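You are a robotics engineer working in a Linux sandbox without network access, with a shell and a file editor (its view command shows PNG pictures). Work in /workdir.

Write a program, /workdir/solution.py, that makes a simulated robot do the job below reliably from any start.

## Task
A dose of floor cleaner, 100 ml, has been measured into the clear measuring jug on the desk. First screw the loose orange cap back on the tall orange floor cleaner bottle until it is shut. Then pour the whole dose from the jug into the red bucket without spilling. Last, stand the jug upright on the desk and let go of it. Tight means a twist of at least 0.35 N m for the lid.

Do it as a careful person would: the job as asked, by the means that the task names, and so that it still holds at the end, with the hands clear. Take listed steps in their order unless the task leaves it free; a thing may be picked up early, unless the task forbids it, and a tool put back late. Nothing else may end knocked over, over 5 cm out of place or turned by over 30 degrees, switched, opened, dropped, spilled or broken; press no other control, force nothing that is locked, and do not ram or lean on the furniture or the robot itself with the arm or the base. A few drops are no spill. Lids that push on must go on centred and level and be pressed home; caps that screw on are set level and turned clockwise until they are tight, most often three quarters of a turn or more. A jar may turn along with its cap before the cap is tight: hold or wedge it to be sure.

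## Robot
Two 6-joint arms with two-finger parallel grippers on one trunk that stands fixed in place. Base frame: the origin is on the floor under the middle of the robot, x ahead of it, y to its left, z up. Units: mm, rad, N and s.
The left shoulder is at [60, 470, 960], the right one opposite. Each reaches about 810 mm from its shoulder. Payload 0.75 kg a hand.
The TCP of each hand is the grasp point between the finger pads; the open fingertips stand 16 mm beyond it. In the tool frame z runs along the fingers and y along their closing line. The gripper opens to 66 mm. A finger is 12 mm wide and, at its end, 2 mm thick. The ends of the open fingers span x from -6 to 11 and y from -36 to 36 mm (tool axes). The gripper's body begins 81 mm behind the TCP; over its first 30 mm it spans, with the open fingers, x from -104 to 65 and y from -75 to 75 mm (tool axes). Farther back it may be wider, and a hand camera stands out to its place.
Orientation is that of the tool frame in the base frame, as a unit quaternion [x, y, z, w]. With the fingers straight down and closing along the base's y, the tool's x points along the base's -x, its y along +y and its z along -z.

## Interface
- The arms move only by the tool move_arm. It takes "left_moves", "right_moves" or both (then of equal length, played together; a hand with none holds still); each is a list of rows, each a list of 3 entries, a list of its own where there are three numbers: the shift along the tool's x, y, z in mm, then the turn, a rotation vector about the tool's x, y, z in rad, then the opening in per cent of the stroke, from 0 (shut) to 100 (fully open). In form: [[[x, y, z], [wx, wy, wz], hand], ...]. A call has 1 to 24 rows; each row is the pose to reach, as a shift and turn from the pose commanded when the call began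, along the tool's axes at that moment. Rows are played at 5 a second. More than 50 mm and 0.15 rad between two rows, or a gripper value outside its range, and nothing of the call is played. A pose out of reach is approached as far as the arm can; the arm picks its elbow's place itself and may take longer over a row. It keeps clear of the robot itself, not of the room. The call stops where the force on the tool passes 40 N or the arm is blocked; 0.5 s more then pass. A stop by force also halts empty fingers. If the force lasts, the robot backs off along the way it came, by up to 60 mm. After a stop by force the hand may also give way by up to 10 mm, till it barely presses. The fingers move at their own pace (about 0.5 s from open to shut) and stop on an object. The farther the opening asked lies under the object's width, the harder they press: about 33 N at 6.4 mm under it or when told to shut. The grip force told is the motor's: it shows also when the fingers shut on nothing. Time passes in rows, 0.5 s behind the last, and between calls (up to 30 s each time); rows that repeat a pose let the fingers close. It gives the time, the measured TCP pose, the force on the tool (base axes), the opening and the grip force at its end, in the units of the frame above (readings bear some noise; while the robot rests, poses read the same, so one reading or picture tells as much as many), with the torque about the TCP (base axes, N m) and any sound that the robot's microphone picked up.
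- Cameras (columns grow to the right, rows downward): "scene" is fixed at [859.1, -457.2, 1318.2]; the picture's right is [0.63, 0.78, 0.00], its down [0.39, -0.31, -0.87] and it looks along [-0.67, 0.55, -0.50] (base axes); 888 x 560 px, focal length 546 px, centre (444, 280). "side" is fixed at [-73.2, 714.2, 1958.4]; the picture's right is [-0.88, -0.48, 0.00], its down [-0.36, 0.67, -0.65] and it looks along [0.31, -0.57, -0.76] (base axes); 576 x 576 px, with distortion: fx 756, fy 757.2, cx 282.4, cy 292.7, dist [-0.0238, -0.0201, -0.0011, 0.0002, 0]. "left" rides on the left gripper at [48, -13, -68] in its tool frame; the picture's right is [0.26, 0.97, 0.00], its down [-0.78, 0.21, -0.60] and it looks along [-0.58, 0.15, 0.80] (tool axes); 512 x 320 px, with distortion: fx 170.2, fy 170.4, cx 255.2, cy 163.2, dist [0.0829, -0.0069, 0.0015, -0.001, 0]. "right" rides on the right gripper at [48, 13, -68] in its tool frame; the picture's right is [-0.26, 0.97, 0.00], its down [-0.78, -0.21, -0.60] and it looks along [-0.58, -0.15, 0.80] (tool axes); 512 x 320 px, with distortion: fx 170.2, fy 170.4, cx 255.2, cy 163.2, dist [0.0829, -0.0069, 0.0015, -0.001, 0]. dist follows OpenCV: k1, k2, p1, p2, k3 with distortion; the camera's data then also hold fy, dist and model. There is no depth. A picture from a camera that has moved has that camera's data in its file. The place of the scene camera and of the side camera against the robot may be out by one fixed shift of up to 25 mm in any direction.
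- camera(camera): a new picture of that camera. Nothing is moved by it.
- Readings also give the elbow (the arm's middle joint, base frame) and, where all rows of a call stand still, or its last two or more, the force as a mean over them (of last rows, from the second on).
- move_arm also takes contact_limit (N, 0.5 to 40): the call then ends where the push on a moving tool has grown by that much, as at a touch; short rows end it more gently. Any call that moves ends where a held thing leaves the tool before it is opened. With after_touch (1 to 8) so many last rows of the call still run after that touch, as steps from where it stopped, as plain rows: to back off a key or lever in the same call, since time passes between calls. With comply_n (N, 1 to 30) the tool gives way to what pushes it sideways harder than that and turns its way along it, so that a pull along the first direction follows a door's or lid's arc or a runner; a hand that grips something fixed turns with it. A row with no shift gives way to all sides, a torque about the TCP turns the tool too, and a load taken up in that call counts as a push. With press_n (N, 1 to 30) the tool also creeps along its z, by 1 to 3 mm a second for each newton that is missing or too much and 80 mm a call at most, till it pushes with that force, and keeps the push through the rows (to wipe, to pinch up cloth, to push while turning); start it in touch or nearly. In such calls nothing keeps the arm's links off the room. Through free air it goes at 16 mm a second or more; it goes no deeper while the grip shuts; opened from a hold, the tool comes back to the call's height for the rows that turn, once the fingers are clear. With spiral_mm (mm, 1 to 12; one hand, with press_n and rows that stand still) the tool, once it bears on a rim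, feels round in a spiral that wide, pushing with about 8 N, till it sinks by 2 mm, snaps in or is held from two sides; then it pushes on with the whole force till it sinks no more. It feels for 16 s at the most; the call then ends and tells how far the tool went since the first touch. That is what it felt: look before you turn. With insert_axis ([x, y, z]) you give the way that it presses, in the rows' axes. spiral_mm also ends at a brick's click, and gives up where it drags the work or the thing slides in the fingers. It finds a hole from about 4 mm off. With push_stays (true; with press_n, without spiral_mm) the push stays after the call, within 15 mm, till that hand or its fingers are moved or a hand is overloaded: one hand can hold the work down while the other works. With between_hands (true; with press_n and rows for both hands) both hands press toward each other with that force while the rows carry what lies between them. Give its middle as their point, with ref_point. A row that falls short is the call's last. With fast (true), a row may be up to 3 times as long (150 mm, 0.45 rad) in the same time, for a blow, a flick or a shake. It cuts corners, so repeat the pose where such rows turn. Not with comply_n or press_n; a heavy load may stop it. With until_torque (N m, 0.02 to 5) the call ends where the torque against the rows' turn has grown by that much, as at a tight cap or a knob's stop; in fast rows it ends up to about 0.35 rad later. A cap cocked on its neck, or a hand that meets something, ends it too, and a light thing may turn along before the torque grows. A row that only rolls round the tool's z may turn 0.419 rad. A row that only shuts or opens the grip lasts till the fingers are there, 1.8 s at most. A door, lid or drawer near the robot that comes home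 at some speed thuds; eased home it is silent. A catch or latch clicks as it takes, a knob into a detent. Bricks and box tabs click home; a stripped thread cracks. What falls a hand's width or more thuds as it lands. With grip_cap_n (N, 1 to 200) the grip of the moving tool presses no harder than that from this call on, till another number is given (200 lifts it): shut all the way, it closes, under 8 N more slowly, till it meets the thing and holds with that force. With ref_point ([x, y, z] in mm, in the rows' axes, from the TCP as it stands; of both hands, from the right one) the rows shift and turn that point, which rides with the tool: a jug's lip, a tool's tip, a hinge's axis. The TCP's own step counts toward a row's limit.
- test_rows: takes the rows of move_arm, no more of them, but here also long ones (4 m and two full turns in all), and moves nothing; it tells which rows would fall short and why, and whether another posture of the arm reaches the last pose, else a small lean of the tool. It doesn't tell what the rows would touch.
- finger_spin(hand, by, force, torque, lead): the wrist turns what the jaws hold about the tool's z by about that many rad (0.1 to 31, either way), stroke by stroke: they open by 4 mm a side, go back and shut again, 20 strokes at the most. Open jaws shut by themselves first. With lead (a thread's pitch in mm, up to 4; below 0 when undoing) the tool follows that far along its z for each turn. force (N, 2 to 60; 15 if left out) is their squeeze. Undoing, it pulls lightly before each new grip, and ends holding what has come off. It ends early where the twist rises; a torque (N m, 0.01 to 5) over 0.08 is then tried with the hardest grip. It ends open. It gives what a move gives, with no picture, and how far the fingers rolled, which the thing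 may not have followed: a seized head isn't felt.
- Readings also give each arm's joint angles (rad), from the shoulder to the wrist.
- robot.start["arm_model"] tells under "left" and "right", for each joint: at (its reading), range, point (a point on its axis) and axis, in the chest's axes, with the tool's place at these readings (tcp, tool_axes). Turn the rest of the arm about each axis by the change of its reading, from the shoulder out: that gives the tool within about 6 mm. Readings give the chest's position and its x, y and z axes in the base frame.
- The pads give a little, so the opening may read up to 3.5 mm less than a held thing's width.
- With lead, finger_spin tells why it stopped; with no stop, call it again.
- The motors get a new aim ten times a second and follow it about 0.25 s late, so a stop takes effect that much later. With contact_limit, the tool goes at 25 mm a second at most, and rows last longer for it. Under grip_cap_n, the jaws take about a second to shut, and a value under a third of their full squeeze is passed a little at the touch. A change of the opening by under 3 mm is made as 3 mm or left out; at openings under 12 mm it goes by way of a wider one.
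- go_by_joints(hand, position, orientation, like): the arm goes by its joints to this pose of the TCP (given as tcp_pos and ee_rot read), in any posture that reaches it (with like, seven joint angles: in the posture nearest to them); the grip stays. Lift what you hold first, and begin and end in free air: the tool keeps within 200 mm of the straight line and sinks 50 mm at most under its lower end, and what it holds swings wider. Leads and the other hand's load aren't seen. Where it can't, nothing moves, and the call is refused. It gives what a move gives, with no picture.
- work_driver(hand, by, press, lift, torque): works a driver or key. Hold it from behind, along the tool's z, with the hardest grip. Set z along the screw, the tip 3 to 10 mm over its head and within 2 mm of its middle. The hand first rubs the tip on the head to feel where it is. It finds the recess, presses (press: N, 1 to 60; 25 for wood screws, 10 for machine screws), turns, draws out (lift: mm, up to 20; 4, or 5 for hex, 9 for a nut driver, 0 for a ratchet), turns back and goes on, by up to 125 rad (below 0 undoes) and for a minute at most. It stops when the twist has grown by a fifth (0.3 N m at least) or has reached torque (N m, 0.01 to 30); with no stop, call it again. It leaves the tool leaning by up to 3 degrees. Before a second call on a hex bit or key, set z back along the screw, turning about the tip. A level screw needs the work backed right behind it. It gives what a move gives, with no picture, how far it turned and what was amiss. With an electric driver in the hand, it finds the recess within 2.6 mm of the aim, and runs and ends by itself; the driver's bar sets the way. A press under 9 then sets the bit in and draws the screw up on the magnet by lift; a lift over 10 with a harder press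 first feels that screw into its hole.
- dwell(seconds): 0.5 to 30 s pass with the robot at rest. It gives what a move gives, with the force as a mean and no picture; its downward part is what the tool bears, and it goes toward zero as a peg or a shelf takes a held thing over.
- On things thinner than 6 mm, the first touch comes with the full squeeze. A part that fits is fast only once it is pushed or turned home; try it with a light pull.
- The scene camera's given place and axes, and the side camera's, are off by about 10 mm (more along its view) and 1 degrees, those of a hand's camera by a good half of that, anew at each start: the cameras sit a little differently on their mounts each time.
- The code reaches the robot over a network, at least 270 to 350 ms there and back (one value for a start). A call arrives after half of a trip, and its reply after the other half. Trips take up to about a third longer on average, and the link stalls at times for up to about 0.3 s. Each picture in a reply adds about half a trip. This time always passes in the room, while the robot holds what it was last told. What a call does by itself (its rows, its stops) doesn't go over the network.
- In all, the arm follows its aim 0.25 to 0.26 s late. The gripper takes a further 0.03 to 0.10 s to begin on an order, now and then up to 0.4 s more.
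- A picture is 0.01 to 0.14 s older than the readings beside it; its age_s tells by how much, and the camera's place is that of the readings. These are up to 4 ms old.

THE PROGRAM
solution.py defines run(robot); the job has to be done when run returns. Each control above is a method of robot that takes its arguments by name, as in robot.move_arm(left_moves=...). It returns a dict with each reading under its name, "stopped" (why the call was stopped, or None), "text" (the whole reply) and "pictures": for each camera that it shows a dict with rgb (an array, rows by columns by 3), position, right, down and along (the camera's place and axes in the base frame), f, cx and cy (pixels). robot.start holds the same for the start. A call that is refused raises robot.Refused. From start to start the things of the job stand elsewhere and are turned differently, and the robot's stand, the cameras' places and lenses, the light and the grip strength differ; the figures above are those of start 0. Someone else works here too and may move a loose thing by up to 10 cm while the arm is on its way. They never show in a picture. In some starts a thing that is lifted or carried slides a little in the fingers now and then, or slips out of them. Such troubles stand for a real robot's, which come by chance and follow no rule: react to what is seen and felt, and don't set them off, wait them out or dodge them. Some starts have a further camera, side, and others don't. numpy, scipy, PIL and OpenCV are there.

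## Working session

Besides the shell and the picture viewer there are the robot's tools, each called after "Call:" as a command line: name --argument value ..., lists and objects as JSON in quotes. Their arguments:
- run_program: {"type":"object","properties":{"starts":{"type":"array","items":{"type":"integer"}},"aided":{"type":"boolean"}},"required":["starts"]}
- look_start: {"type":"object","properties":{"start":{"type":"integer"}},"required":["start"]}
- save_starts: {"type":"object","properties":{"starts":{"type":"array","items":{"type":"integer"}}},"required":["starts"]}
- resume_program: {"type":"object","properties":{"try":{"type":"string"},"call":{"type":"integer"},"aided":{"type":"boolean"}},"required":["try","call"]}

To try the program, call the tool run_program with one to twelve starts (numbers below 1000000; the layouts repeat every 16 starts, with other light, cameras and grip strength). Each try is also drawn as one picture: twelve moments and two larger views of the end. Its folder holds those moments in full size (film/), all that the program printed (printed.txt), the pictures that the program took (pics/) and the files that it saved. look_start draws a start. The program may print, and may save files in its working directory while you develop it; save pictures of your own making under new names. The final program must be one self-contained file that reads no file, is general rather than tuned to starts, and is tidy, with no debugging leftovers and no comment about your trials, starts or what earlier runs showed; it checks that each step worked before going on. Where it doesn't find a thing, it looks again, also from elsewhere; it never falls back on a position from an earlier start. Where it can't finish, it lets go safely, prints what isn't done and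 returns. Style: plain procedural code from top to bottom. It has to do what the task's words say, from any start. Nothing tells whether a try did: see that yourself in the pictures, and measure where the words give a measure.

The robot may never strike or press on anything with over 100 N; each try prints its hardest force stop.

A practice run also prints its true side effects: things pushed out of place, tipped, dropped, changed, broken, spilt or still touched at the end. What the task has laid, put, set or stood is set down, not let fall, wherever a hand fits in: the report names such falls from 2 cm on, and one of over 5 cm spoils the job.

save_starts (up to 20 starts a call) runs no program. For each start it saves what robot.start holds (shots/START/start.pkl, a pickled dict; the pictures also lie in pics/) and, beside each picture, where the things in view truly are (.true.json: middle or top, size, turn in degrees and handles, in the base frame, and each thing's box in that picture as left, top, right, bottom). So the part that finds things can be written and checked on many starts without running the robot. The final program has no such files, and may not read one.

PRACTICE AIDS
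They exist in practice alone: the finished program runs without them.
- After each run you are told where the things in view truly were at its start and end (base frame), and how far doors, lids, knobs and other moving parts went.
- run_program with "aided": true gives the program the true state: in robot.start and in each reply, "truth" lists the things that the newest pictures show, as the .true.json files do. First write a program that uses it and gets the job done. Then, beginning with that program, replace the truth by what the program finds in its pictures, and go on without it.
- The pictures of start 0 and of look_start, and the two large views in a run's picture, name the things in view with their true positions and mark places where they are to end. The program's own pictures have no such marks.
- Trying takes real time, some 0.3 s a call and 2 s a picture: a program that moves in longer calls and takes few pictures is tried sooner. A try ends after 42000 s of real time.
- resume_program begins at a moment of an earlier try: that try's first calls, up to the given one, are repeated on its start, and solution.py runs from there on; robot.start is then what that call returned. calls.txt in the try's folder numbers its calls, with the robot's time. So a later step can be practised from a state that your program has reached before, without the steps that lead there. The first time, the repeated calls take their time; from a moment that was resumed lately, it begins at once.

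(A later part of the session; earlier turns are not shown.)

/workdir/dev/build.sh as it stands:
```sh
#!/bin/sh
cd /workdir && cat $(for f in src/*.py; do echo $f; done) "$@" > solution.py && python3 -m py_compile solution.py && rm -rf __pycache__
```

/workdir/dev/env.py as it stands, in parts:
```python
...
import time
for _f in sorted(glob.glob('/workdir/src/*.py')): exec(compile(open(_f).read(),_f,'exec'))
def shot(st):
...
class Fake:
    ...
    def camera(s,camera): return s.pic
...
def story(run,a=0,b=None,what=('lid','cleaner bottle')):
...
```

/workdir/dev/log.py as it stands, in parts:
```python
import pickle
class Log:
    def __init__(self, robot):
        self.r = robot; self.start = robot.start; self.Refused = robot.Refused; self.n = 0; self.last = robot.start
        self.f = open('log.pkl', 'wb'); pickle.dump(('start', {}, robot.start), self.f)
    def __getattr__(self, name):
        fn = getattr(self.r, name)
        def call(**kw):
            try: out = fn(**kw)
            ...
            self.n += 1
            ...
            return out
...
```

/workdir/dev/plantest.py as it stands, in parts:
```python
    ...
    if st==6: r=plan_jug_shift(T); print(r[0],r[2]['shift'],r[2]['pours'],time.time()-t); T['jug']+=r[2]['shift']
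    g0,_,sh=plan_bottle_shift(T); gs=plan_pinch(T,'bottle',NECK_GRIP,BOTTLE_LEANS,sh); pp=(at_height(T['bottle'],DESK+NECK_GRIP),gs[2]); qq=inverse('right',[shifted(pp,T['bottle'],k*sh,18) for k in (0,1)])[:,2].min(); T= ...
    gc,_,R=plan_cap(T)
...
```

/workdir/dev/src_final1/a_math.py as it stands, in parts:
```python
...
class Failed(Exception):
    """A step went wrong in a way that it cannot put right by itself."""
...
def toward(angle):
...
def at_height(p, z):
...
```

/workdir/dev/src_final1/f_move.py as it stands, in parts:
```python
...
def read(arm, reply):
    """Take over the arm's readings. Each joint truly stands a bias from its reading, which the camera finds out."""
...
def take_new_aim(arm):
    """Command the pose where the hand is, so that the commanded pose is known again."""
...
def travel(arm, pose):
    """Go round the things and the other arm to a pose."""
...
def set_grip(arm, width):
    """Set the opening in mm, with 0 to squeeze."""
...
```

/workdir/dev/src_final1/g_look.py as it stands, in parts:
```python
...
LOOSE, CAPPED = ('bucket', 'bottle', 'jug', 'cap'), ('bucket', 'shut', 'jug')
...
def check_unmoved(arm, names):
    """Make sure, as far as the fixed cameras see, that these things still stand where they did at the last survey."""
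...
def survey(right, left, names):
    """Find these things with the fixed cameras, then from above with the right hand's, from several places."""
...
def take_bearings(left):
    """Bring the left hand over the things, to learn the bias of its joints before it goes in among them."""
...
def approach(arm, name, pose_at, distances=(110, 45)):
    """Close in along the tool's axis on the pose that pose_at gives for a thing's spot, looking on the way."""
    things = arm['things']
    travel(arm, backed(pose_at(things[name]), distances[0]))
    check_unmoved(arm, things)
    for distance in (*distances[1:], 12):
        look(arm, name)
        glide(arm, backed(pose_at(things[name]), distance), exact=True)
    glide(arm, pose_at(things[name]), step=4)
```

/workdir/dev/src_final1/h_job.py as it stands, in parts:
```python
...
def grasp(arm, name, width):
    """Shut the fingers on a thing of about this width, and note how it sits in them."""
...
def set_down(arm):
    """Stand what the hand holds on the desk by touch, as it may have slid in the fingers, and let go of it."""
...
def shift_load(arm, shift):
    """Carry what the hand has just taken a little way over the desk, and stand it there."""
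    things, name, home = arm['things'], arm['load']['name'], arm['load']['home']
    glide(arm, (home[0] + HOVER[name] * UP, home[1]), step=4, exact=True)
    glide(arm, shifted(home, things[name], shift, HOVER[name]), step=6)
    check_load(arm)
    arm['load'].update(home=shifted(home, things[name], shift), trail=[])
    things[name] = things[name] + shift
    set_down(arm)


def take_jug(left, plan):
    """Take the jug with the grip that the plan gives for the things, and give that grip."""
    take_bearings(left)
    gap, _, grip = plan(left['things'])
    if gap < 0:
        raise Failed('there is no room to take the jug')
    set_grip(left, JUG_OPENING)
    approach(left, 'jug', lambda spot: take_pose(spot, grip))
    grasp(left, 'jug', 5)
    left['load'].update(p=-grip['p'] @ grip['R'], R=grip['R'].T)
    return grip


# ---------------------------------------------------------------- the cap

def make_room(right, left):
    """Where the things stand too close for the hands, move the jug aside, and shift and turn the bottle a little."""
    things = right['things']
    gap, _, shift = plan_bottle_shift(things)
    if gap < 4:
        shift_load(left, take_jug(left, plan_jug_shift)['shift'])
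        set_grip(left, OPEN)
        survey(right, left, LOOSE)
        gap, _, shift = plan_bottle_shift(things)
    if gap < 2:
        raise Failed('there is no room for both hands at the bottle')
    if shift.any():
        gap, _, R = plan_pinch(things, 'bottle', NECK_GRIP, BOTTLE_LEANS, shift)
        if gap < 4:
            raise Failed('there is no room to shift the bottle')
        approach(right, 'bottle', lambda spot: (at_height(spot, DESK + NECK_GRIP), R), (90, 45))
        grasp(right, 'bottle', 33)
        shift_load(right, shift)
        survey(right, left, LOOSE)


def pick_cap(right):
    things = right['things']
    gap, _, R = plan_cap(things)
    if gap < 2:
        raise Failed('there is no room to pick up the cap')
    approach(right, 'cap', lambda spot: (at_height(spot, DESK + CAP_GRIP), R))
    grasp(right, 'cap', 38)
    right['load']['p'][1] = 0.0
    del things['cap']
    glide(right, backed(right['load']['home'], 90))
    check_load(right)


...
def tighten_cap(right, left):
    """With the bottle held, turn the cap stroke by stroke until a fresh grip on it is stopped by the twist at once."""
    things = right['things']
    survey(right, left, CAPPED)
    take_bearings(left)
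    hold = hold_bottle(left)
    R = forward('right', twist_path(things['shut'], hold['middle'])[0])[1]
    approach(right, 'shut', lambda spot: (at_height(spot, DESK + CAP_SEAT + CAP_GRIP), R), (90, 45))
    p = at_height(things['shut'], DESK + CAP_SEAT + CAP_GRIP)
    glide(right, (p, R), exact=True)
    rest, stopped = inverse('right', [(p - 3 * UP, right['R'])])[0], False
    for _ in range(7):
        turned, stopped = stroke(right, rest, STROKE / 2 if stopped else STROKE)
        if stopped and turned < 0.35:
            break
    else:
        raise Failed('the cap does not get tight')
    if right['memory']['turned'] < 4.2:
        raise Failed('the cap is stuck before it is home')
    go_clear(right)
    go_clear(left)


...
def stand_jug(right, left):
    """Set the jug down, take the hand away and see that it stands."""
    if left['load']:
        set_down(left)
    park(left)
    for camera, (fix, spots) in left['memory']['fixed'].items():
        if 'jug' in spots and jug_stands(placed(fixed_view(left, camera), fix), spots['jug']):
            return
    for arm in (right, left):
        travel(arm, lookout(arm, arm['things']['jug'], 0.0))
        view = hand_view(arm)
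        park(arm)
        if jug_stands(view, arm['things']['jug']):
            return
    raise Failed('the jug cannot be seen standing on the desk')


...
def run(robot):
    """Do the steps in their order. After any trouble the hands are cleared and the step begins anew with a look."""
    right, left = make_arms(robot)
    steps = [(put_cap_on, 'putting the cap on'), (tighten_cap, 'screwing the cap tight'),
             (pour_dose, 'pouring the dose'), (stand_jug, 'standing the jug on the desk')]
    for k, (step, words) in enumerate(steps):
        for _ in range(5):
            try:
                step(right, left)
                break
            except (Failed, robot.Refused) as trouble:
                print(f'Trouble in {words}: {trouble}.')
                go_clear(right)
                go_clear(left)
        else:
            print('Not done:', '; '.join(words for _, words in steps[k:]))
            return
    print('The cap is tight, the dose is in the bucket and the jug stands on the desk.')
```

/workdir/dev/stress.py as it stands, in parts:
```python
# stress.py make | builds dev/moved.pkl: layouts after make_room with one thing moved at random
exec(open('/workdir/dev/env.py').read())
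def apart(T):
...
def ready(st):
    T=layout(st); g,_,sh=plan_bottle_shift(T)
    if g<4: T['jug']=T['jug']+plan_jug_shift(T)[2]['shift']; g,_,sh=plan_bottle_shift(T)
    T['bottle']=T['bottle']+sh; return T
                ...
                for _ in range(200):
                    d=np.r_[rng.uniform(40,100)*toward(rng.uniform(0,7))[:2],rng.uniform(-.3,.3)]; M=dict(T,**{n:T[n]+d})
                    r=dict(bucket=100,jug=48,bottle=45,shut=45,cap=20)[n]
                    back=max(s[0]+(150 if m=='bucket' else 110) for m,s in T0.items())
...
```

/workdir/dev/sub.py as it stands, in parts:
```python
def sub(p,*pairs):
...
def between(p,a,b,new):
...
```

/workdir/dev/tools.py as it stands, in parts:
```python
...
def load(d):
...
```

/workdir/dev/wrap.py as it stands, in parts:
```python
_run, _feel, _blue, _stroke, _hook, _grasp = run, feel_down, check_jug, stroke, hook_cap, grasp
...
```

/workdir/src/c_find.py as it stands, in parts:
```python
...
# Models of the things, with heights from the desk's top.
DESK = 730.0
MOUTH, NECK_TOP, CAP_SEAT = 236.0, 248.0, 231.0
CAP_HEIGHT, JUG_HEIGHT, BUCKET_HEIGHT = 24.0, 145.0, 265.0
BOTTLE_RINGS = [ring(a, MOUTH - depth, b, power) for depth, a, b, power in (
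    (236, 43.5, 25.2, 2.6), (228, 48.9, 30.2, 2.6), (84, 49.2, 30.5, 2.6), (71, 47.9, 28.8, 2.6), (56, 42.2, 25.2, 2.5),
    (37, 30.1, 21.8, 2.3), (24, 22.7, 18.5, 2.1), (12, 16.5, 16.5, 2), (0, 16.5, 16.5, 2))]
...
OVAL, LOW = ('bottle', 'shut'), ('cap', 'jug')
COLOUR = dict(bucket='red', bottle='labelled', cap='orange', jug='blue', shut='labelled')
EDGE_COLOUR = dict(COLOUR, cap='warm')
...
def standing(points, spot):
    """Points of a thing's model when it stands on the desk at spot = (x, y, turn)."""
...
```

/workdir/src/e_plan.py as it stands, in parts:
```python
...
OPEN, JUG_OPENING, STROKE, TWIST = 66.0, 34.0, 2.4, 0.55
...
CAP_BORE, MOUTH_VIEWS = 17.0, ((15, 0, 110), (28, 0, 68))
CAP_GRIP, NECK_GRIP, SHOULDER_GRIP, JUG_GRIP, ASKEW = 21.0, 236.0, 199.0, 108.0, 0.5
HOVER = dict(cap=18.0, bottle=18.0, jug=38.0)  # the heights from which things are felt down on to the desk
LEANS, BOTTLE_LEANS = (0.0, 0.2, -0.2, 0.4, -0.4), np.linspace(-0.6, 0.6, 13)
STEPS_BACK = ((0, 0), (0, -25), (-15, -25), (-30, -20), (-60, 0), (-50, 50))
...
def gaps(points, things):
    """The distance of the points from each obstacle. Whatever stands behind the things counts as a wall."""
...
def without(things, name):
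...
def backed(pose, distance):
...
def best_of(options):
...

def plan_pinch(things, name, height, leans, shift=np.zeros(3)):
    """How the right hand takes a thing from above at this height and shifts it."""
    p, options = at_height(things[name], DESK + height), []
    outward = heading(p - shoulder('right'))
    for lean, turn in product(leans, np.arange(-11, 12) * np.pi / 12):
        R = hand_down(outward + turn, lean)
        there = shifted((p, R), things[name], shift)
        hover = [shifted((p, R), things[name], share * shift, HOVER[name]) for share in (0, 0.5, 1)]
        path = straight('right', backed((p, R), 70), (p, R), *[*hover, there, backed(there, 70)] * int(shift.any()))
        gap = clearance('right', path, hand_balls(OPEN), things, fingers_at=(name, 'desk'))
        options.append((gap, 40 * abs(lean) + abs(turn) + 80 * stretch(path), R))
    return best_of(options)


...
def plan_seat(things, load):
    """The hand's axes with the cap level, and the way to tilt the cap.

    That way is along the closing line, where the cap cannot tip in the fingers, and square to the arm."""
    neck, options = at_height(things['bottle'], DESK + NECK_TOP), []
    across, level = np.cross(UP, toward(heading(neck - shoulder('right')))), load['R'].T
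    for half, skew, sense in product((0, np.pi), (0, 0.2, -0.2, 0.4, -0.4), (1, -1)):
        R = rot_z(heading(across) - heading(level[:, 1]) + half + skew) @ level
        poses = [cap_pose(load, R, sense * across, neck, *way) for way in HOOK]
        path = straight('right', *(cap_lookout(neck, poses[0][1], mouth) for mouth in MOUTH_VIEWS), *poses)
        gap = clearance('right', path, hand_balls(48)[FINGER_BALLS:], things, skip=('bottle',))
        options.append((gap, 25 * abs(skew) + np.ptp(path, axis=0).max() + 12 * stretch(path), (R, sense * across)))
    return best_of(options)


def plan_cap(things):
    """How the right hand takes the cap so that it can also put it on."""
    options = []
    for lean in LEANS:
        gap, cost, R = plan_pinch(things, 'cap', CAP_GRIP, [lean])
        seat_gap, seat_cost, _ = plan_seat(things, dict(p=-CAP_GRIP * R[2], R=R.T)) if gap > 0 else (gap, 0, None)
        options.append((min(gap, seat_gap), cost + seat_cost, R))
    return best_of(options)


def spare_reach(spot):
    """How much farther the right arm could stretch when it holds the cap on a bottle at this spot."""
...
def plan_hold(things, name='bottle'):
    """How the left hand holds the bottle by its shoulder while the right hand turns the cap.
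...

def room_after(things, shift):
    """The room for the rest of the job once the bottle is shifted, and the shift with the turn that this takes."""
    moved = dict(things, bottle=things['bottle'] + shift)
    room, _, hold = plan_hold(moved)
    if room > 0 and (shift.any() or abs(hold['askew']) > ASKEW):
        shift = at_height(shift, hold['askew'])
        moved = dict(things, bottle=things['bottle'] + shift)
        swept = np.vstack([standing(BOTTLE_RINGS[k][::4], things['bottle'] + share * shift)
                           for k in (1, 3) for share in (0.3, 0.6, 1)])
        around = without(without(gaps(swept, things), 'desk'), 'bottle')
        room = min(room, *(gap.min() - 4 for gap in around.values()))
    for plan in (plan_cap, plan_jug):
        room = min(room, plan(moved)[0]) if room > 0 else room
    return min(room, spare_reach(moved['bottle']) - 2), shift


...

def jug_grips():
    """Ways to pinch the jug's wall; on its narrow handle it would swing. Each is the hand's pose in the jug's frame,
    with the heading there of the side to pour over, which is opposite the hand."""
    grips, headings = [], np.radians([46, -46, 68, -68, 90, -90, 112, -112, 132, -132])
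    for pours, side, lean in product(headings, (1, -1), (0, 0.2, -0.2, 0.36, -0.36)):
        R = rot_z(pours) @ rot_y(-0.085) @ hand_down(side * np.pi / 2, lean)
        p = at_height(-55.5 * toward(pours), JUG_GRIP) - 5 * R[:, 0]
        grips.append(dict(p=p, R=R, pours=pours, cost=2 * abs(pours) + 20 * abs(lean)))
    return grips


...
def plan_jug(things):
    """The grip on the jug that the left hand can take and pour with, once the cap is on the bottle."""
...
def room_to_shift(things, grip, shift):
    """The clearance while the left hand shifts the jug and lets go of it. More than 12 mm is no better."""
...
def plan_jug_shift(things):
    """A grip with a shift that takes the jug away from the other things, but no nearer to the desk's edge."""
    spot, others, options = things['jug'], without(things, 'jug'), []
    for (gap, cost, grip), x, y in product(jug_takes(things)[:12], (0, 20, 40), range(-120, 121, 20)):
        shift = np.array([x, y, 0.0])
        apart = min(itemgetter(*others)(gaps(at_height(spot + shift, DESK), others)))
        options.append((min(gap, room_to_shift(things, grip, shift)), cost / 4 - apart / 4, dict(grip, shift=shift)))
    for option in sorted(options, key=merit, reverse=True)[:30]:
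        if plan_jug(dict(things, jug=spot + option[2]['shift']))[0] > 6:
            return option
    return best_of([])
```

```bash
cd /workdir && grep -n "shut'\|shut=\|NECK_GRIP\|CAP_GRIP" src/*.py | cut -c1-150 | wc -l && python3 - <<'E'
exec(open('/workdir/dev/sub.py').read())
import glob
for f in glob.glob('/workdir/src/*.py'):
    s=open(f).read(); open(f,'w').write(s.replace("'shut'","SHUT"))
sub('src/c_find.py',"DESK = 730.0\n","DESK = 730.0\nSHUT = 'capped bottle'\n",
"COLOUR = dict(bucket='red', bottle='labelled', cap='orange', jug='blue', shut='labelled')","COLOUR = {'bucket': 'red', 'bottle': 'labelled', SHUT: 'labelled', 'cap': 'orange', 'jug': 'blue'}")
sub('src/e_plan.py',"CAP_GRIP, NECK_GRIP, SHOULDER_GRIP, JUG_GRIP, ASKEW = 21.0, 236.0, 199.0, 108.0, 0.5\nHOVER = dict(cap=18.0, bottle=18.0, jug=38.0)  # the heights from which things are felt down on to the desk\n",
"CAP_GRIP, SHOULDER_GRIP, JUG_GRIP, ASKEW = 21.0, 199.0, 108.0, 0.5\nPINCH = {'cap': CAP_GRIP, 'bottle': 236.0, SHUT: 244.0}  # the heights at which things are taken from above\nHOVER = {'cap': 18.0, 'bottle': 18.0, SHUT: 18.0, 'jug': 38.0}  # those from which they are felt down on to the desk\n",
'''def plan_pinch(things, name, height, leans, shift=np.zeros(3)):
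    """How the right hand takes a thing from above at this height and shifts it."""
    p, options = at_height(things[name], DESK + height), []''','''def plan_pinch(things, name, leans, shift=np.zeros(3)):
    """How the right hand takes a thing from above and shifts it."""
    p, options = at_height(things[name], DESK + PINCH[name]), []''',
"plan_pinch(things, 'cap', CAP_GRIP, [lean])","plan_pinch(things, 'cap', [lean])")
between('src/e_plan.py','def room_after(','def jug_grips(','''def room_after(things, name, shift):
    """The room for the rest of the job once the bottle is shifted, and the shift with the turn that this takes."""
    spot = things[name]
    room, plans = spare_reach(spot + shift) - 2, [plan_jug]
    if name == 'bottle':
        gap, _, hold = plan_hold(dict(things, bottle=spot + shift))
        room, plans = min(room, gap), [plan_cap, plan_jug]
        if gap > 0 and (shift.any() or abs(hold['askew']) > ASKEW):
            shift = at_height(shift, hold['askew'])
    if shift.any():
        swept = np.vstack([standing(BOTTLE_RINGS[k][::4], spot + share * shift)
                           for k, share in product((1, 3), (0.3, 0.6, 1))])
        room = min(room, *(gap.min() - 4 for gap in without(without(gaps(swept, things), 'desk'), name).values()))
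    for plan in plans:
        room = min(room, plan({**things, name: spot + shift})[0]) if room > 0 else room
    return room, shift


def plan_bottle_shift(things, name):
    """The shortest shift of the bottle that leaves room to pick up the cap, to screw it on and to take the jug."""
    options, spot = [], things[name]
    foremost = min(spot[0], things.get('cap', spot)[0] + 30)
    for length, enough in ((0, 8), (15, 14), (30, 12), (45, 6), (65, 4), (85, 4)):
        for angle in np.linspace(0, 2 * np.pi, min(length // 2 + 1, 24), endpoint=False):
            shift = length * toward(angle)
            if spare_reach(spot + shift) > 2 and (spot + shift)[0] >= foremost:
                room, shift = room_after(things, name, shift)
                options.append((room, length / 5, shift))
        if best_of(options)[0] > enough:
            break
    return best_of(options)


''')
between('src/h_job.py','# ---------------------------------------------------------------- the cap','def pick_cap(','''def move_jug_aside(right, left):
    shift_load(left, take_jug(left, plan_jug_shift)['shift'])
    set_grip(left, OPEN)
    survey(right, left, list(left['things']))


def make_room(right, left, bottle):
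    """Where the things stand too close for the hands, move the jug aside, and shift and turn the bottle a little."""
    things = right['things']
    gap, _, shift = plan_bottle_shift(things, bottle)
    if gap < 4:
        move_jug_aside(right, left)
        gap, _, shift = plan_bottle_shift(things, bottle)
    if gap < 2:
        raise Failed('there is no room for the hands among the things')
    if shift.any():
        gap, _, R = plan_pinch(things, bottle, BOTTLE_LEANS, shift)
        if gap < 4:
            raise Failed('there is no room to shift the bottle')
        approach(right, bottle, lambda spot: (at_height(spot, DESK + PINCH[bottle]), R), (90, 45))
        grasp(right, bottle, 35)
        shift_load(right, shift)
        survey(right, left, list(things))


# ---------------------------------------------------------------- the cap

''')
sub('src/h_job.py',"    make_room(right, left)\n","    make_room(right, left, 'bottle')\n",
"    survey(right, left, CAPPED)\n    take_bearings(left)\n","    survey(right, left, CAPPED)\n    if plan_hold(things, SHUT)[0] < 0:\n        move_jug_aside(right, left)\n    take_bearings(left)\n",
"    survey(right, left, CAPPED)\n    grip = take_jug(left, plan_jug)\n","    survey(right, left, CAPPED)\n    if plan_jug(left['things'])[0] < 3:\n        make_room(right, left, SHUT)\n    grip = take_jug(left, plan_jug)\n")
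for f in ('dev/stress.py','dev/plantest.py'):
    s=open('/workdir/'+f).read().replace("'shut'","SHUT").replace("plan_bottle_shift(T)","plan_bottle_shift(T,'bottle')").replace("'bottle',NECK_GRIP,","'bottle',").replace("NECK_GRIP","236").replace("dict(bucket=100,jug=48,bottle=45,shut=45,cap=20)[n]","dict(bucket=100,jug=48,cap=20).get(n,45)").replace("dict(T,**{n:T[n]+d})","{**T,n:T[n]+d}")
    open('/workdir/'+f,'w').write(s)
E
python3 dev/stress.py make
cat > /tmp/s4.py <<'E'
exec(open('/workdir/dev/stress.py').read())
from multiprocessing import Pool
C=[c for c in pickle.load(open('dev/moved.pkl','rb')) if c[1]==sys.argv[1]]
if sys.argv[1]=='C':
  for dx,dy in ((0,0),(4,-4),(-4,-3),(-3,5)):
    C.append((1,'C','5009',np.zeros(3),{'bucket':np.array([453.+dx,204+dy,0]),'jug':np.array([360.,40,0]),SHUT:np.array([358,-78,2.8])}))
def job(c):
    st,stage,n,d,M=c; t=time.time(); b=SHUT if stage=='C' else 'bottle'
    o='%2d %6s %s'%(st,n[:6],d[:2].round()); ok=False
    if stage=='C' and plan_jug(M)[0]>=3: return None
    g,_,sh=plan_bottle_shift(M,b); o+=' room %.0f'%max(g,-99)
    if g<4:
        s=plan_jug_shift(M); o+=' jugshift %.0f'%max(s[0],-99)
        if s[0]>=0: M=dict(M,jug=M['jug']+s[2]['shift']); g,_,sh=plan_bottle_shift(M,b); o+=' %s room %.0f'%(s[2]['shift'][:2],max(g,-99))
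    if g>=2:
        p=plan_pinch(M,b,BOTTLE_LEANS,sh)[0] if sh.any() else 30; ok=p>=4; o+=' %s pinch %.0f'%(sh.round(1),p)
    return ok,o+' %.0fs'%(time.time()-t)
R=[r for r in Pool(2).map(job,C,1) if r]; print(len(C),len(R),'failed',sum(not r[0] for r in R))
for ok,o in R:
    if not ok or sys.argv[1]=='C': print('ok ' if ok else 'BAD',o)
E
OMP_NUM_THREADS=1 python3 /tmp/s4.py C; time OMP_NUM_THREADS=1 python3 /tmp/s4.py A
```

```text
19
474
292 9 failed 0
ok   1 bucket [ 16. -47.] room 14 [ -0. -30.   0.] pinch 33 4s
ok   1    jug [96.  3.] room 7 [ -0. -15.   0.] pinch 34 4s
ok   1    jug [46.  3.] room 14 [ -0. -30.   0.] pinch 33 3s
ok   2    jug [ 77. -60.] room 10 [  9.2 -44.1   0. ] pinch 31 6s
ok   5    jug [-11. -43.] room 8 [ -0. -30.   0.] pinch 31 6s
ok   1   5009 [0. 0.] room 14 [ -0. -30.   0.] pinch 33 5s
ok   1   5009 [0. 0.] room 14 [ -0. -30.   0.] pinch 33 6s
ok   1   5009 [0. 0.] room 14 [ -0. -30.   0.] pinch 33 4s
ok   1   5009 [0. 0.] room 14 [ -0. -30.   0.] pinch 33 5s
Still running in the background as job /tmp/bash_jobs.1000/14e78364bfd8 (pid 13704).
```

```bash
cd /workdir && python3 - <<'E'
exec(open('/workdir/dev/sub.py').read())
sub('src/e_plan.py','''            return option
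    return best_of([])
''','''            return option
    return best_of([])


def plan_jug_back(things, grip, first):
    """The shift that takes the jug as far from the desk's edge as its first spot is, if it has come nearer."""
    back = first[0] - things['jug'][0]
    shifts = [np.array([x, y, 0.0]) for x, y in product(np.arange(back, 12, -10), range(-60, 61, 20))]
    options = [(room_to_shift(things, grip, shift), abs(shift[1]) / 10 - shift[0], shift) for shift in shifts]
    return best_of([(12, 0, np.zeros(3)), *options])[2]
''')
sub('src/h_job.py',"    things[name] = things[name] + shift\n","""    for spots in (things, *(spots for _, spots in arm['memory']['fixed'].values())):
        if name in spots:
            spots[name] = spots[name] + shift
""",
"left['load'].update(p=-grip['p'] @ grip['R'], R=grip['R'].T)","left['load'].update(grip=grip, p=-grip['p'] @ grip['R'], R=grip['R'].T)",
"    survey(right, left, LOOSE)\n    make_room","    survey(right, left, LOOSE)\n    right['memory'].setdefault('jug', things['jug'])\n    make_room",
'''    """Set the jug down, take the hand away and see that it stands."""
    if left['load']:
        set_down(left)
''','''    """Set the jug down clear of the desk's edge, take the hand away and see that it stands."""
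    if left['load']:
        shift_load(left, plan_jug_back(left['things'], left['load']['grip'], left['memory']['jug']))
''',
'''        for _ in range(5):
            try:
''','''        for right['memory']['attempt'] in range(5):
            try:
''')
sub('src/h_job.py',"        for right['memory']['attempt'] in range(5):\n","        for attempt in range(5):\n            right['memory']['attempt'] = attempt\n",
"except (Failed, robot.Refused) as trouble","except (Failed, robot.Refused, ValueError) as trouble")
sub('src/g_look.py','''looking on the way."""
    things = arm['things']
    travel(arm, backed(pose_at(things[name]), distances[0]))
    check_unmoved(arm, things)
    for distance in (*distances[1:], 12):
''','''looking on the way.

    Each attempt at a step looks from slightly different distances."""
    things, distances = arm['things'], np.multiply(distances, 1 - 0.1 * (arm['memory']['attempt'] % 3))
    travel(arm, backed(pose_at(things[name]), distances[0]))
    check_unmoved(arm, things)
    for distance in (distances[1], 12):
''')
E
cat /tmp/bash_jobs.1000/14e78364bfd8/stdout | tail -n +12; dev/build.sh dev/log.py dev/wrap.py
```

```text
ok   1   5009 [0. 0.] room 14 [ -0. -30.   0.] pinch 33 5s
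```

```bash
cd /workdir && cat /tmp/bash_jobs.1000/14e78364bfd8/stdout | tail -n +13; cat /tmp/bash_jobs.1000/14e78364bfd8/stderr
```

```text
186 186 failed 6
BAD  2 bottle [88. -4.] room 0 jugshift 12 [0. 0.] room 0 2s
BAD  2    cap [ 67. -40.] room 1 jugshift 12 [ 0. 20.] room 1 4s
BAD  2    cap [66. -5.] room -2 jugshift 12 [ 0. 20.] room -2 2s
BAD  5    jug [ 33. -66.] room -5 jugshift -99 52s
BAD  5    jug [42. 31.] room -10 jugshift -3 47s
BAD 12    cap [96. 24.] room -6 jugshift 12 [  0. -40.] room -10 4s

real	9m30.778s
user	18m27.722s
sys	0m0.287s
```

Call:
run_program --starts '[5002,5009]' --aided true

```text
start 5002: the program ran to its end; ended at 500 s after 281 calls; force stops 0; side effects: none; picture: runs/044_start5002/film.png
truly, at the start (base frame, mm): cleaner bottle middle [446.0, -123.0, 854.0], turned -101.0 degrees; measuring jug middle [345.0, 40.0, 802.0], turned 180.0 degrees; bucket middle [400.0, 240.0, 862.0], turned -90.0 degrees; office desk top [400.0, 80.0, 730.0], turned -90.0 degrees; bucket handle middle [276.0, 240.0, 968.0], turned to 93.0 degrees (shut 93.0, open -93.0); keyboard print key middle [431.0, -474.0, 746.0], slid to -0.0 (shut 0.0, open 2.0); keyboard mail key middle [428.0, -526.0, 746.0], slid to -0.0 (shut 0.0, open 2.0); keyboard save key middle [435.0, -422.0, 746.0], slid to -0.0 (shut 0.0, open 2.0); keyboard m key middle [457.0, -477.0, 746.0], slid to -0.0 (shut 0.0, open 2.0); keyboard n key middle [458.0, -458.0, 746.0], slid to -0.0 (shut 0.0, open 2.0); keyboard back key middle [455.0, -506.0, 746.0], slid to -0.0 (shut 0.0, open 2.0); keyboard b key middle [460.0, -439.0, 746.0], slid to -0.0 (shut 0.0, open 2.0); keyboard enter key middle [453.0, -534.0, 746.0], slid to -0.0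 (shut 0.0, open 2.0); keyboard v key middle [461.0, -420.0, 746.0], slid to -0.0 (shut 0.0, open 2.0); keyboard space key middle [438.0, -370.0, 746.0], slid to -0.0 (shut 0.0, open 2.0); keyboard c key middle [462.0, -401.0, 746.0], slid to -0.0 (shut 0.0, open 2.0)
truly, at the end (base frame, mm): cleaner bottle middle [450.0, -117.0, 854.0], turned -18.0 degrees; measuring jug middle [356.0, 37.0, 802.0], turned 170.0 degrees; bucket middle [400.0, 240.0, 862.0], turned -90.0 degrees; office desk top [400.0, 80.0, 730.0], turned -90.0 degrees; bucket handle middle [276.0, 240.0, 968.0], turned to 93.0 degrees (shut 93.0, open -93.0); lid middle [450.0, -117.0, 970.0], turned -48.0 degrees
truly, parts that move: bucket handle turns from 93 (shut) to -93 (open) degrees: 93 at the start, 93 to 93 on the way, 93 at the end; keyboard print key slides from 0 (shut) to 2 (open) mm: -0 at the start, -0 to -0 on the way, -0 at the end; keyboard mail key slides from 0 (shut) to 2 (open) mm: -0 at the start, -0 to -0 on the way, -0 at the end; keyboard save key slides from 0 (shut) to 2 (open) mm: -0 at the start, -0 to -0 on the way, -0 at the end; keyboard m key slides from 0 (shut) to 2 (open) mm: -0 at the start, -0 to -0 on the way, -0 at the end; keyboard n key slides from 0 (shut) to 2 (open) mm: -0 at the start, -0 to -0 on the way, -0 at the end; keyboard back key slides from 0 (shut) to 2 (open) mm: -0 at the start, -0 to -0 on the way, -0 at the end; keyboard b key slides from 0 (shut) to 2 (open) mm: -0 at the start, -0 to -0 on the way, -0 at the end
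 bottle#21 w32.7; f15; cap#72 w38.4; f13 u15 s-2 z986 t27; f12 u2 s-3 z974 t3; hook True #117
 2.39 2.22! 0.07! jug#214 w3.6; -8/0.022 -6/0.032 -5/0.047 -3/0.029 1/-0.022 11/-0.069 f13;The cap is tight, the dose is in the bucket and the jug stands on the desk.

start 5009: the program ran to its end; ended at 430 s after 222 calls; force stops 0; side effects: none; picture: runs/044_start5009/film.png
truly, at the start (base frame, mm): cleaner bottle middle [357.0, -79.0, 854.0], turned 162.0 degrees; measuring jug middle [345.0, 40.0, 802.0], turned 180.0 degrees; bucket middle [414.0, 252.0, 862.0], turned -179.0 degrees; office desk top [400.0, 80.0, 730.0], turned -90.0 degrees; bucket handle middle [411.0, 376.0, 968.0], turned to 93.0 degrees (shut 93.0, open -93.0); keyboard print key middle [431.0, -474.0, 746.0], slid to -0.0 (shut 0.0, open 2.0); keyboard mail key middle [428.0, -526.0, 746.0], slid to -0.0 (shut 0.0, open 2.0); keyboard save key middle [435.0, -422.0, 746.0], slid to -0.0 (shut 0.0, open 2.0); keyboard m key middle [457.0, -477.0, 746.0], slid to -0.0 (shut 0.0, open 2.0); keyboard n key middle [458.0, -458.0, 746.0], slid to -0.0 (shut 0.0, open 2.0); keyboard back key middle [455.0, -506.0, 746.0], slid to -0.0 (shut 0.0, open 2.0); keyboard b key middle [460.0, -439.0, 746.0], slid to -0.0 (shut 0.0, open 2.0); keyboard enter key middle [453.0, -534.0, 746.0], slid to -0.0 (shut 0.0, open 2.0); keyboard v key middle [461.0, -420.0, 746.0], slid to -0.0 (shut 0.0, open 2.0); keyboard space key middle [438.0, -370.0, 746.0], slid to -0.0 (shut 0.0, open 2.0); keyboard c key middle [462.0, -401.0, 746.0], slid to -0.0 (shut 0.0, open 2.0)
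truly, at the end (base frame, mm): cleaner bottle middle [355.0, -78.0, 854.0], turned 156.0 degrees; measuring jug middle [358.0, 47.0, 802.0], turned 179.0 degrees; bucket middle [414.0, 252.0, 862.0], turned -179.0 degrees; office desk top [400.0, 80.0, 730.0], turned -90.0 degrees; bucket handle middle [411.0, 376.0, 968.0], turned to 93.0 degrees (shut 93.0, open -93.0); lid middle [355.0, -78.0, 970.0], turned -44.0 degrees
truly, parts that move: bucket handle turns from 93 (shut) to -93 (open) degrees: 93 at the start, 93 to 93 on the way, 93 at the end; keyboard print key slides from 0 (shut) to 2 (open) mm: -0 at the start, -0 to -0 on the way, -0 at the end; keyboard mail key slides from 0 (shut) to 2 (open) mm: -0 at the start, -0 to -0 on the way, -0 at the end; keyboard save key slides from 0 (shut) to 2 (open) mm: -0 at the start, -0 to -0 on the way, -0 at the end; keyboard m key slides from 0 (shut) to 2 (open) mm: -0 at the start, -0 to -0 on the way, -0 at the end; keyboard n key slides from 0 (shut) to 2 (open) mm: -0 at the start, -0 to -0 on the way, -0 at the end; keyboard back key slides from 0 (shut) to 2 (open) mm: -0 at the start, -0 to -0 on the way, -0 at the end; keyboard b key slides from 0 (shut) to 2 (open) mm: -0 at the start, -0 to -0 on the way, -0 at the end
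 cap#20 w38.1; f14 u17 s1 z985 t26; f15 u2 s0 z979 t1; f9 u0 s1 z973 t1; hook True #67
 2.39 2.35 0.21! jug#167 w4.6; -8/0.024 7/0.030 6/0.050 3/0.123 12/0.095 11/-0.037 f26;The cap is tight, the dose is in the bucket and the jug stands on the desk.
```

```bash
cd /workdir && ls -d runs/04[3-9]* && grep -c "plan_jug_back\|move_jug_aside" solution.py && awk 'length>120' src/*.py
```

```text
runs/043_start5007
runs/044_start5002
runs/044_start5009
5
```

Call:
run_program --starts '[5002,5009]'

```text
start 5002: the program ran to its end; ended at 489 s after 269 calls; force stops 0; side effects: none; picture: runs/045_start5002/film.png
truly, at the start (base frame, mm): cleaner bottle middle [446.0, -123.0, 854.0], turned -101.0 degrees; measuring jug middle [345.0, 40.0, 802.0], turned 180.0 degrees; bucket middle [400.0, 240.0, 862.0], turned -90.0 degrees; office desk top [400.0, 80.0, 730.0], turned -90.0 degrees; bucket handle middle [276.0, 240.0, 968.0], turned to 93.0 degrees (shut 93.0, open -93.0); keyboard print key middle [431.0, -474.0, 746.0], slid to -0.0 (shut 0.0, open 2.0); keyboard mail key middle [428.0, -526.0, 746.0], slid to -0.0 (shut 0.0, open 2.0); keyboard save key middle [435.0, -422.0, 746.0], slid to -0.0 (shut 0.0, open 2.0); keyboard m key middle [457.0, -477.0, 746.0], slid to -0.0 (shut 0.0, open 2.0); keyboard n key middle [458.0, -458.0, 746.0], slid to -0.0 (shut 0.0, open 2.0); keyboard back key middle [455.0, -506.0, 746.0], slid to -0.0 (shut 0.0, open 2.0); keyboard b key middle [460.0, -439.0, 746.0], slid to -0.0 (shut 0.0, open 2.0); keyboard enter key middle [453.0, -534.0, 746.0], slid to -0.0 (shut 0.0, open 2.0); keyboard v key middle [461.0, -420.0, 746.0], slid to -0.0 (shut 0.0, open 2.0); keyboard space key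 middle [438.0, -370.0, 746.0], slid to -0.0 (shut 0.0, open 2.0); keyboard c key middle [462.0, -401.0, 746.0], slid to -0.0 (shut 0.0, open 2.0)
truly, at the end (base frame, mm): cleaner bottle middle [452.0, -119.0, 854.0], turned -17.0 degrees; measuring jug middle [359.0, 28.0, 802.0], turned 168.0 degrees; bucket middle [400.0, 240.0, 862.0], turned -90.0 degrees; office desk top [400.0, 80.0, 730.0], turned -90.0 degrees; bucket handle middle [276.0, 240.0, 968.0], turned to 93.0 degrees (shut 93.0, open -93.0); lid middle [452.0, -119.0, 970.0], turned -47.0 degrees
truly, parts that move: bucket handle turns from 93 (shut) to -93 (open) degrees: 93 at the start, 93 to 93 on the way, 93 at the end; keyboard print key slides from 0 (shut) to 2 (open) mm: -0 at the start, -0 to -0 on the way, -0 at the end; keyboard mail key slides from 0 (shut) to 2 (open) mm: -0 at the start, -0 to -0 on the way, -0 at the end; keyboard save key slides from 0 (shut) to 2 (open) mm: -0 at the start, -0 to -0 on the way, -0 at the end; keyboard m key slides from 0 (shut) to 2 (open) mm: -0 at the start, -0 to -0 on the way, -0 at the end; keyboard n key slides from 0 (shut) to 2 (open) mm: -0 at the start, -0 to -0 on the way, -0 at the end; keyboard back key slides from 0 (shut) to 2 (open) mm: -0 at the start, -0 to -0 on the way, -0 at the end; keyboard b key slides from 0 (shut) to 2 (open) mm: -0 at the start, -0 to -0 on the way, -0 at the end
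 bottle#22 w32.7; f14; cap#68 w38.4; f11; f9; hook True #112
 2.38 2.26! 0.06! jug#208 w3.6; -7/0.021 -5/0.034 -3/0.044 1/0.038 4/-0.016 17/-0.076 f23;The cap is tight, the dose is in the bucket and the jug stands on the desk.

start 5009: the program ran to its end; ended at 412 s after 208 calls; force stops 0; side effects: none; picture: runs/045_start5009/film.png
truly, at the start (base frame, mm): cleaner bottle middle [357.0, -79.0, 854.0], turned 162.0 degrees; measuring jug middle [345.0, 40.0, 802.0], turned 180.0 degrees; bucket middle [414.0, 252.0, 862.0], turned -179.0 degrees; office desk top [400.0, 80.0, 730.0], turned -90.0 degrees; bucket handle middle [411.0, 376.0, 968.0], turned to 93.0 degrees (shut 93.0, open -93.0); keyboard print key middle [431.0, -474.0, 746.0], slid to -0.0 (shut 0.0, open 2.0); keyboard mail key middle [428.0, -526.0, 746.0], slid to -0.0 (shut 0.0, open 2.0); keyboard save key middle [435.0, -422.0, 746.0], slid to -0.0 (shut 0.0, open 2.0); keyboard m key middle [457.0, -477.0, 746.0], slid to -0.0 (shut 0.0, open 2.0); keyboard n key middle [458.0, -458.0, 746.0], slid to -0.0 (shut 0.0, open 2.0); keyboard back key middle [455.0, -506.0, 746.0], slid to -0.0 (shut 0.0, open 2.0); keyboard b key middle [460.0, -439.0, 746.0], slid to -0.0 (shut 0.0, open 2.0); keyboard enter key middle [453.0, -534.0, 746.0], slid to -0.0 (shut 0.0, open 2.0); keyboard v key middle [461.0, -420.0, 746.0], slid to -0.0 (shut 0.0, open 2.0); keyboard space key middle [438.0, -370.0, 746.0], slid to -0.0 (shut 0.0, open 2.0); keyboard c key middle [462.0, -401.0, 746.0], slid to -0.0 (shut 0.0, open 2.0)
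truly, at the end (base frame, mm): cleaner bottle middle [361.0, -80.0, 854.0], turned 160.0 degrees; measuring jug middle [364.0, 54.0, 802.0], turned -172.0 degrees; bucket middle [414.0, 252.0, 862.0], turned -179.0 degrees; office desk top [400.0, 80.0, 730.0], turned -90.0 degrees; bucket handle middle [411.0, 376.0, 968.0], turned to 93.0 degrees (shut 93.0, open -93.0); lid middle [361.0, -80.0, 970.0], turned -42.0 degrees
truly, parts that move: bucket handle turns from 93 (shut) to -93 (open) degrees: 93 at the start, 93 to 93 on the way, 93 at the end; keyboard print key slides from 0 (shut) to 2 (open) mm: -0 at the start, -0 to -0 on the way, -0 at the end; keyboard mail key slides from 0 (shut) to 2 (open) mm: -0 at the start, -0 to -0 on the way, -0 at the end; keyboard save key slides from 0 (shut) to 2 (open) mm: -0 at the start, -0 to -0 on the way, -0 at the end; keyboard m key slides from 0 (shut) to 2 (open) mm: -0 at the start, -0 to -0 on the way, -0 at the end; keyboard n key slides from 0 (shut) to 2 (open) mm: -0 at the start, -0 to -0 on the way, -0 at the end; keyboard back key slides from 0 (shut) to 2 (open) mm: -0 at the start, -0 to -0 on the way, -0 at the end; keyboard b key slides from 0 (shut) to 2 (open) mm: -0 at the start, -0 to -0 on the way, -0 at the end
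 cap#20 w38.4; f12; f9; hook True #64
 2.39 2.34! 0.14! jug#157 w5.0; -7/0.022 4/0.021 2/0.032 -1/0.106 6/0.065 -6/-0.043 f32;The cap is tight, the dose is in the bucket and the jug stands on the desk.
```

```bash
cd /workdir && cat > dev/resume.py <<'E'
def run(robot):
    robot.start['pictures'] = {c: robot.camera(camera=c)['pictures'][c] for c in ('scene', 'left', 'right')}
    try: robot.start['pictures']['side'] = robot.camera(camera='side')['pictures']['side']
    except Exception: pass
    global put_cap_on, tighten_cap
    def put_cap_on(right, left):
        right['memory']['jug'] = np.array([355.0, 38.0, 0.0])
        for arm in (right, left): take_new_aim(arm)
    def tighten_cap(right, left): pass
    _run(Log(robot))
E
dev/build.sh dev/log.py dev/wrap.py dev/resume.py
python3 - <<'E'
exec(open('/workdir/dev/env.py').read())
story('runs/044_start5009',165,222,('measuring jug',))
E
for s in 5002 5009; do echo $s; awk '{print $1, substr($4,1,3)}' runs/042_start$s/calls.txt | sed -n 150,235p | tr '\n' ' '; ls runs/042_start$s/pics/*.png | xargs -n1 basename | sed s/.png// | tail -42 | tr '\n' ' '; done
```

```text
165 L2 [312,73,852] [-9,15,0] q2 1.55 w34  jug [345,40,802] y180.0 t0
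166 L4 [314,74,842] [1,-2,5] q2 1.56 w34  jug [345,40,802] y180.0 t0
167 L4 [314,74,842] [-3,3,6] q2 1.56 w5  jug [343,39,804] y177.0 t2
168 cam l jug [343,39,804] y177.0 t2
169 L11 [314,78,866] [1,-3,-13] q2 1.53 w4  jug [344,46,823] y177.0 t5
170 cam s jug [344,46,824] y177.0 t5
171 cam l jug [344,46,824] y177.0 t5
172 L16 [312,75,1036] [1,0,-11] q2 1.18 w4  jug [342,41,995] y177.0 t4
173 cam s jug [342,41,995] y177.0 t4
174 cam l jug [342,41,995] y177.0 t4
175 L24 [225,111,1104] [15,-22,8] q2 1.04 w4  jug [248,117,1047] y-118.0 t28
176 L8 [203,142,1120] [13,-16,6] q2 1.32 w4  jug [219,149,1060] y-101.0 t35
177 cam s jug [219,149,1060] y-101.0 t35
178 cam l jug [219,149,1060] y-101.0 t35
179 L13 [303,148,1166] [-15,9,-12] q2 1.12 w4  jug [298,139,1103] y-72.0 t55
180 cam s jug [298,139,1103] y-72.0 t55
181 cam l jug [298,139,1103] y-72.0 t55
182 L24 [364,190,1162] [19,-8,1] q2 1.36 w4  jug [354,161,1106] y-45.0 t74
183 L24 [386,247,1152] [0,-2,4] q2 1.59 w4  jug [372,197,1116] y-18.0 t98
184 L23 [398,285,1146] [-1,-2,2] q2 1.69 w4  jug [381,226,1133] y3.0 t119
185 R0 [253,-450,1174] [2,0,1] q2 1.63 w66  jug [381,226,1132] y3.0 t119
186 L24 [390,245,1150] [5,1,-8] q2 1.59 w4  jug [377,196,1112] y-19.0 t96
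187 L24 [365,188,1163] [2,2,-9] q2 1.35 w4  jug [355,159,1106] y-44.0 t72
188 L24 [297,144,1162] [13,-8,6] q2 1.14 w4  jug [293,136,1097] y-73.0 t53
189 L24 [241,87,1098] [-13,22,-15] q2 0.83 w4  jug [272,88,1036] y-132.0 t19
190 L24 [314,73,970] [2,-6,5] q2 1.38 w4  jug [352,42,922] y-177.0 t8
191 L8 [314,74,893] [1,-2,5] q2 1.52 w4  jug [352,44,844] y-177.0 t8
192 cam l jug [352,44,844] y-177.0 t8
193 L5 [314,74,880] [-1,3,4] q2 1.52 w4  jug [351,45,830] y-177.0 t8
194 L2 [314,75,876] [-8,15,-1] q2 1.52 w4  jug [350,46,826] y-178.0 t8
195 L2 [314,75,877] [2,-4,-8] q2 1.52 w4  jug [351,47,826] y-177.0 t8
196 L2 [314,75,877] [3,-8,-7] q2 1.52 w4  jug [351,46,827] y-177.0 t8
197 L2 [315,73,880] [6,-13,-6] q2 1.52 w4  jug [352,44,831] y-177.0 t8
198 L2 [315,73,874] [0,-3,5] q2 1.52 w4  jug [351,44,825] y-178.0 t8
199 L1 [314,74,872] [-2,1,4] q2 1.53 w4  jug [351,45,822] y-178.0 t8
200 L1 [314,73,871] [0,-2,4] q2 1.53 w4  jug [351,45,821] y-178.0 t8
201 L1 [314,73,870] [0,-2,5] q2 1.53 w4  jug [351,45,820] y-178.0 t8
202 L1 [314,74,867] [-1,2,4] q2 1.53 w4  jug [351,45,817] y-178.0 t8
203 L1 [314,73,866] [1,0,5] q2 1.53 w4  jug [351,45,816] y-178.0 t8
204 L1 [314,73,865] [1,-3,5] q2 1.53 w4  jug [351,45,815] y-178.0 t8
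205 L1 [314,73,863] [0,2,4] q2 1.53 w4  jug [351,45,813] y-178.0 t8
206 L1 [314,73,862] [-1,-1,4] q2 1.53 w4  jug [351,44,812] y-178.0 t8
207 L1 [314,73,861] [2,-3,4] q2 1.54 w4  jug [351,44,811] y-178.0 t8
208 L1 [314,73,858] [-1,3,4] q2 1.54 w4  jug [351,45,808] y-178.0 t8
209 L1 [315,72,857] [1,-2,5] q2 1.54 w4  jug [351,44,808] y-178.0 t8
210 L1 [315,73,857] [-1,1,7] q2 1.54 w4  jug [351,44,807] y-178.0 t8
211 L1 [315,72,857] [-2,4,7] q2 1.54 w4  jug [352,44,807] y-178.0 t8
212 L1 [315,72,856] [1,-2,9] q2 1.54 w4  jug [352,43,807] y-178.0 t8
213 L1 [316,72,856] [0,-1,10] q2 1.54 w4  jug [352,43,807] y-178.0 t8
214 L1 [316,72,856] [1,-4,13] q2 1.54 w4  jug [353,43,807] y-178.0 t8
215 L4 [316,73,850] [2,-5,5] q2 1.54 w34  jug [360,49,803] y-176.0 t1
216 L5 [299,63,930] [1,1,-9] q2 1.45 w34  jug [358,47,802] y179.0 t0
217 L24 [305,384,1153] [12,-5,8] q2 1.61 w34  jug [358,47,802] y179.0 t0
218 L8 [246,445,1171] [7,0,4] q2 1.66 w34  jug [358,47,802] y179.0 t0
219 cam s jug [358,47,802] y179.0 t0
5002
150 mov 151 mov 152 mov 153 mov 154 mov 155 mov 156 mov 157 mov 158 mov 159 mov 160 mov 161 mov 162 mov 163 mov 164 mov 165 mov 166 mov 167 mov 168 mov 169 mov 170 mov 171 mov 172 mov 173 cam 174 cam 175 mov 176 cam 177 mov 178 cam 179 mov 180 mov 181 cam 182 mov 183 cam 184 mov 185 mov 186 cam 187 cam 188 mov 189 mov 190 mov 191 mov 192 cam 193 mov 194 mov 195 mov 196 mov 197 cam 198 mov 199 cam 200 cam 201 mov 202 mov 203 mov 204 mov 205 mov 206 mov 207 mov 208 cam 209 cam 210 mov 211 cam 212 mov 213 cam 214 mov 215 mov 216 cam 217 mov 218 cam 219 mov 220 mov 221 cam 222 cam 223 mov 224 mov 225 mov 226 cam 227 mov 228 mov 229 mov 230 cam 231 mov 232 cam 233 cam 234 mov 235 cam 139_left 141_left 145_scene 146_left 152_left 159_scene 160_side 161_right 166_right 203_side 204_scene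 206_right 208_right 212_left 214_left 217_scene 218_left 223_left 228_left 230_scene 231_left 239_side 241_scene 243_right 245_right 249_left 251_left 254_scene 255_left 259_left 263_left 265_scene 266_left 268_scene 269_left 271_scene 272_left 274_scene 275_left 287_left 301_left 329_scene 5009
150 mov 151 cam 152 mov 153 mov 154 cam 155 mov 156 mov 157 mov 158 mov 159 mov 160 mov 161 cam 162 cam 163 mov 164 cam 165 mov 166 cam 167 mov 168 mov 169 cam 170 mov 171 cam 172 mov 173 mov 174 mov 175 cam 176 cam 177 mov 178 cam 179 mov 180 cam 181 mov 182 mov 183 cam 184 mov 185 cam 186 mov 187 mov 188 mov 189 cam 190 cam 191 mov 192 cam 193 mov 194 cam 195 mov 196 mov 197 cam 198 mov 199 cam 200 mov 201 mov 202 mov 203 cam 204 cam 205 mov 206 cam 207 mov 208 cam 209 mov 210 mov 211 cam 212 mov 213 cam 214 mov 215 mov 216 mov 098_right 101_right 105_left 107_left 111_scene 112_left 116_left 125_scene 126_side 127_right 131_right 170_side 171_scene 173_right 175_right 179_left 181_left 184_scene 191_side 192_scene 194_right 196_right 200_left 202_left 206_side 207_scene 209_right 211_right 215_left 217_left 221_side 222_scene 224_right 226_right 229_left 232_left 236_side 237_scene 239_right 241_right 244_left 247_left 
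```

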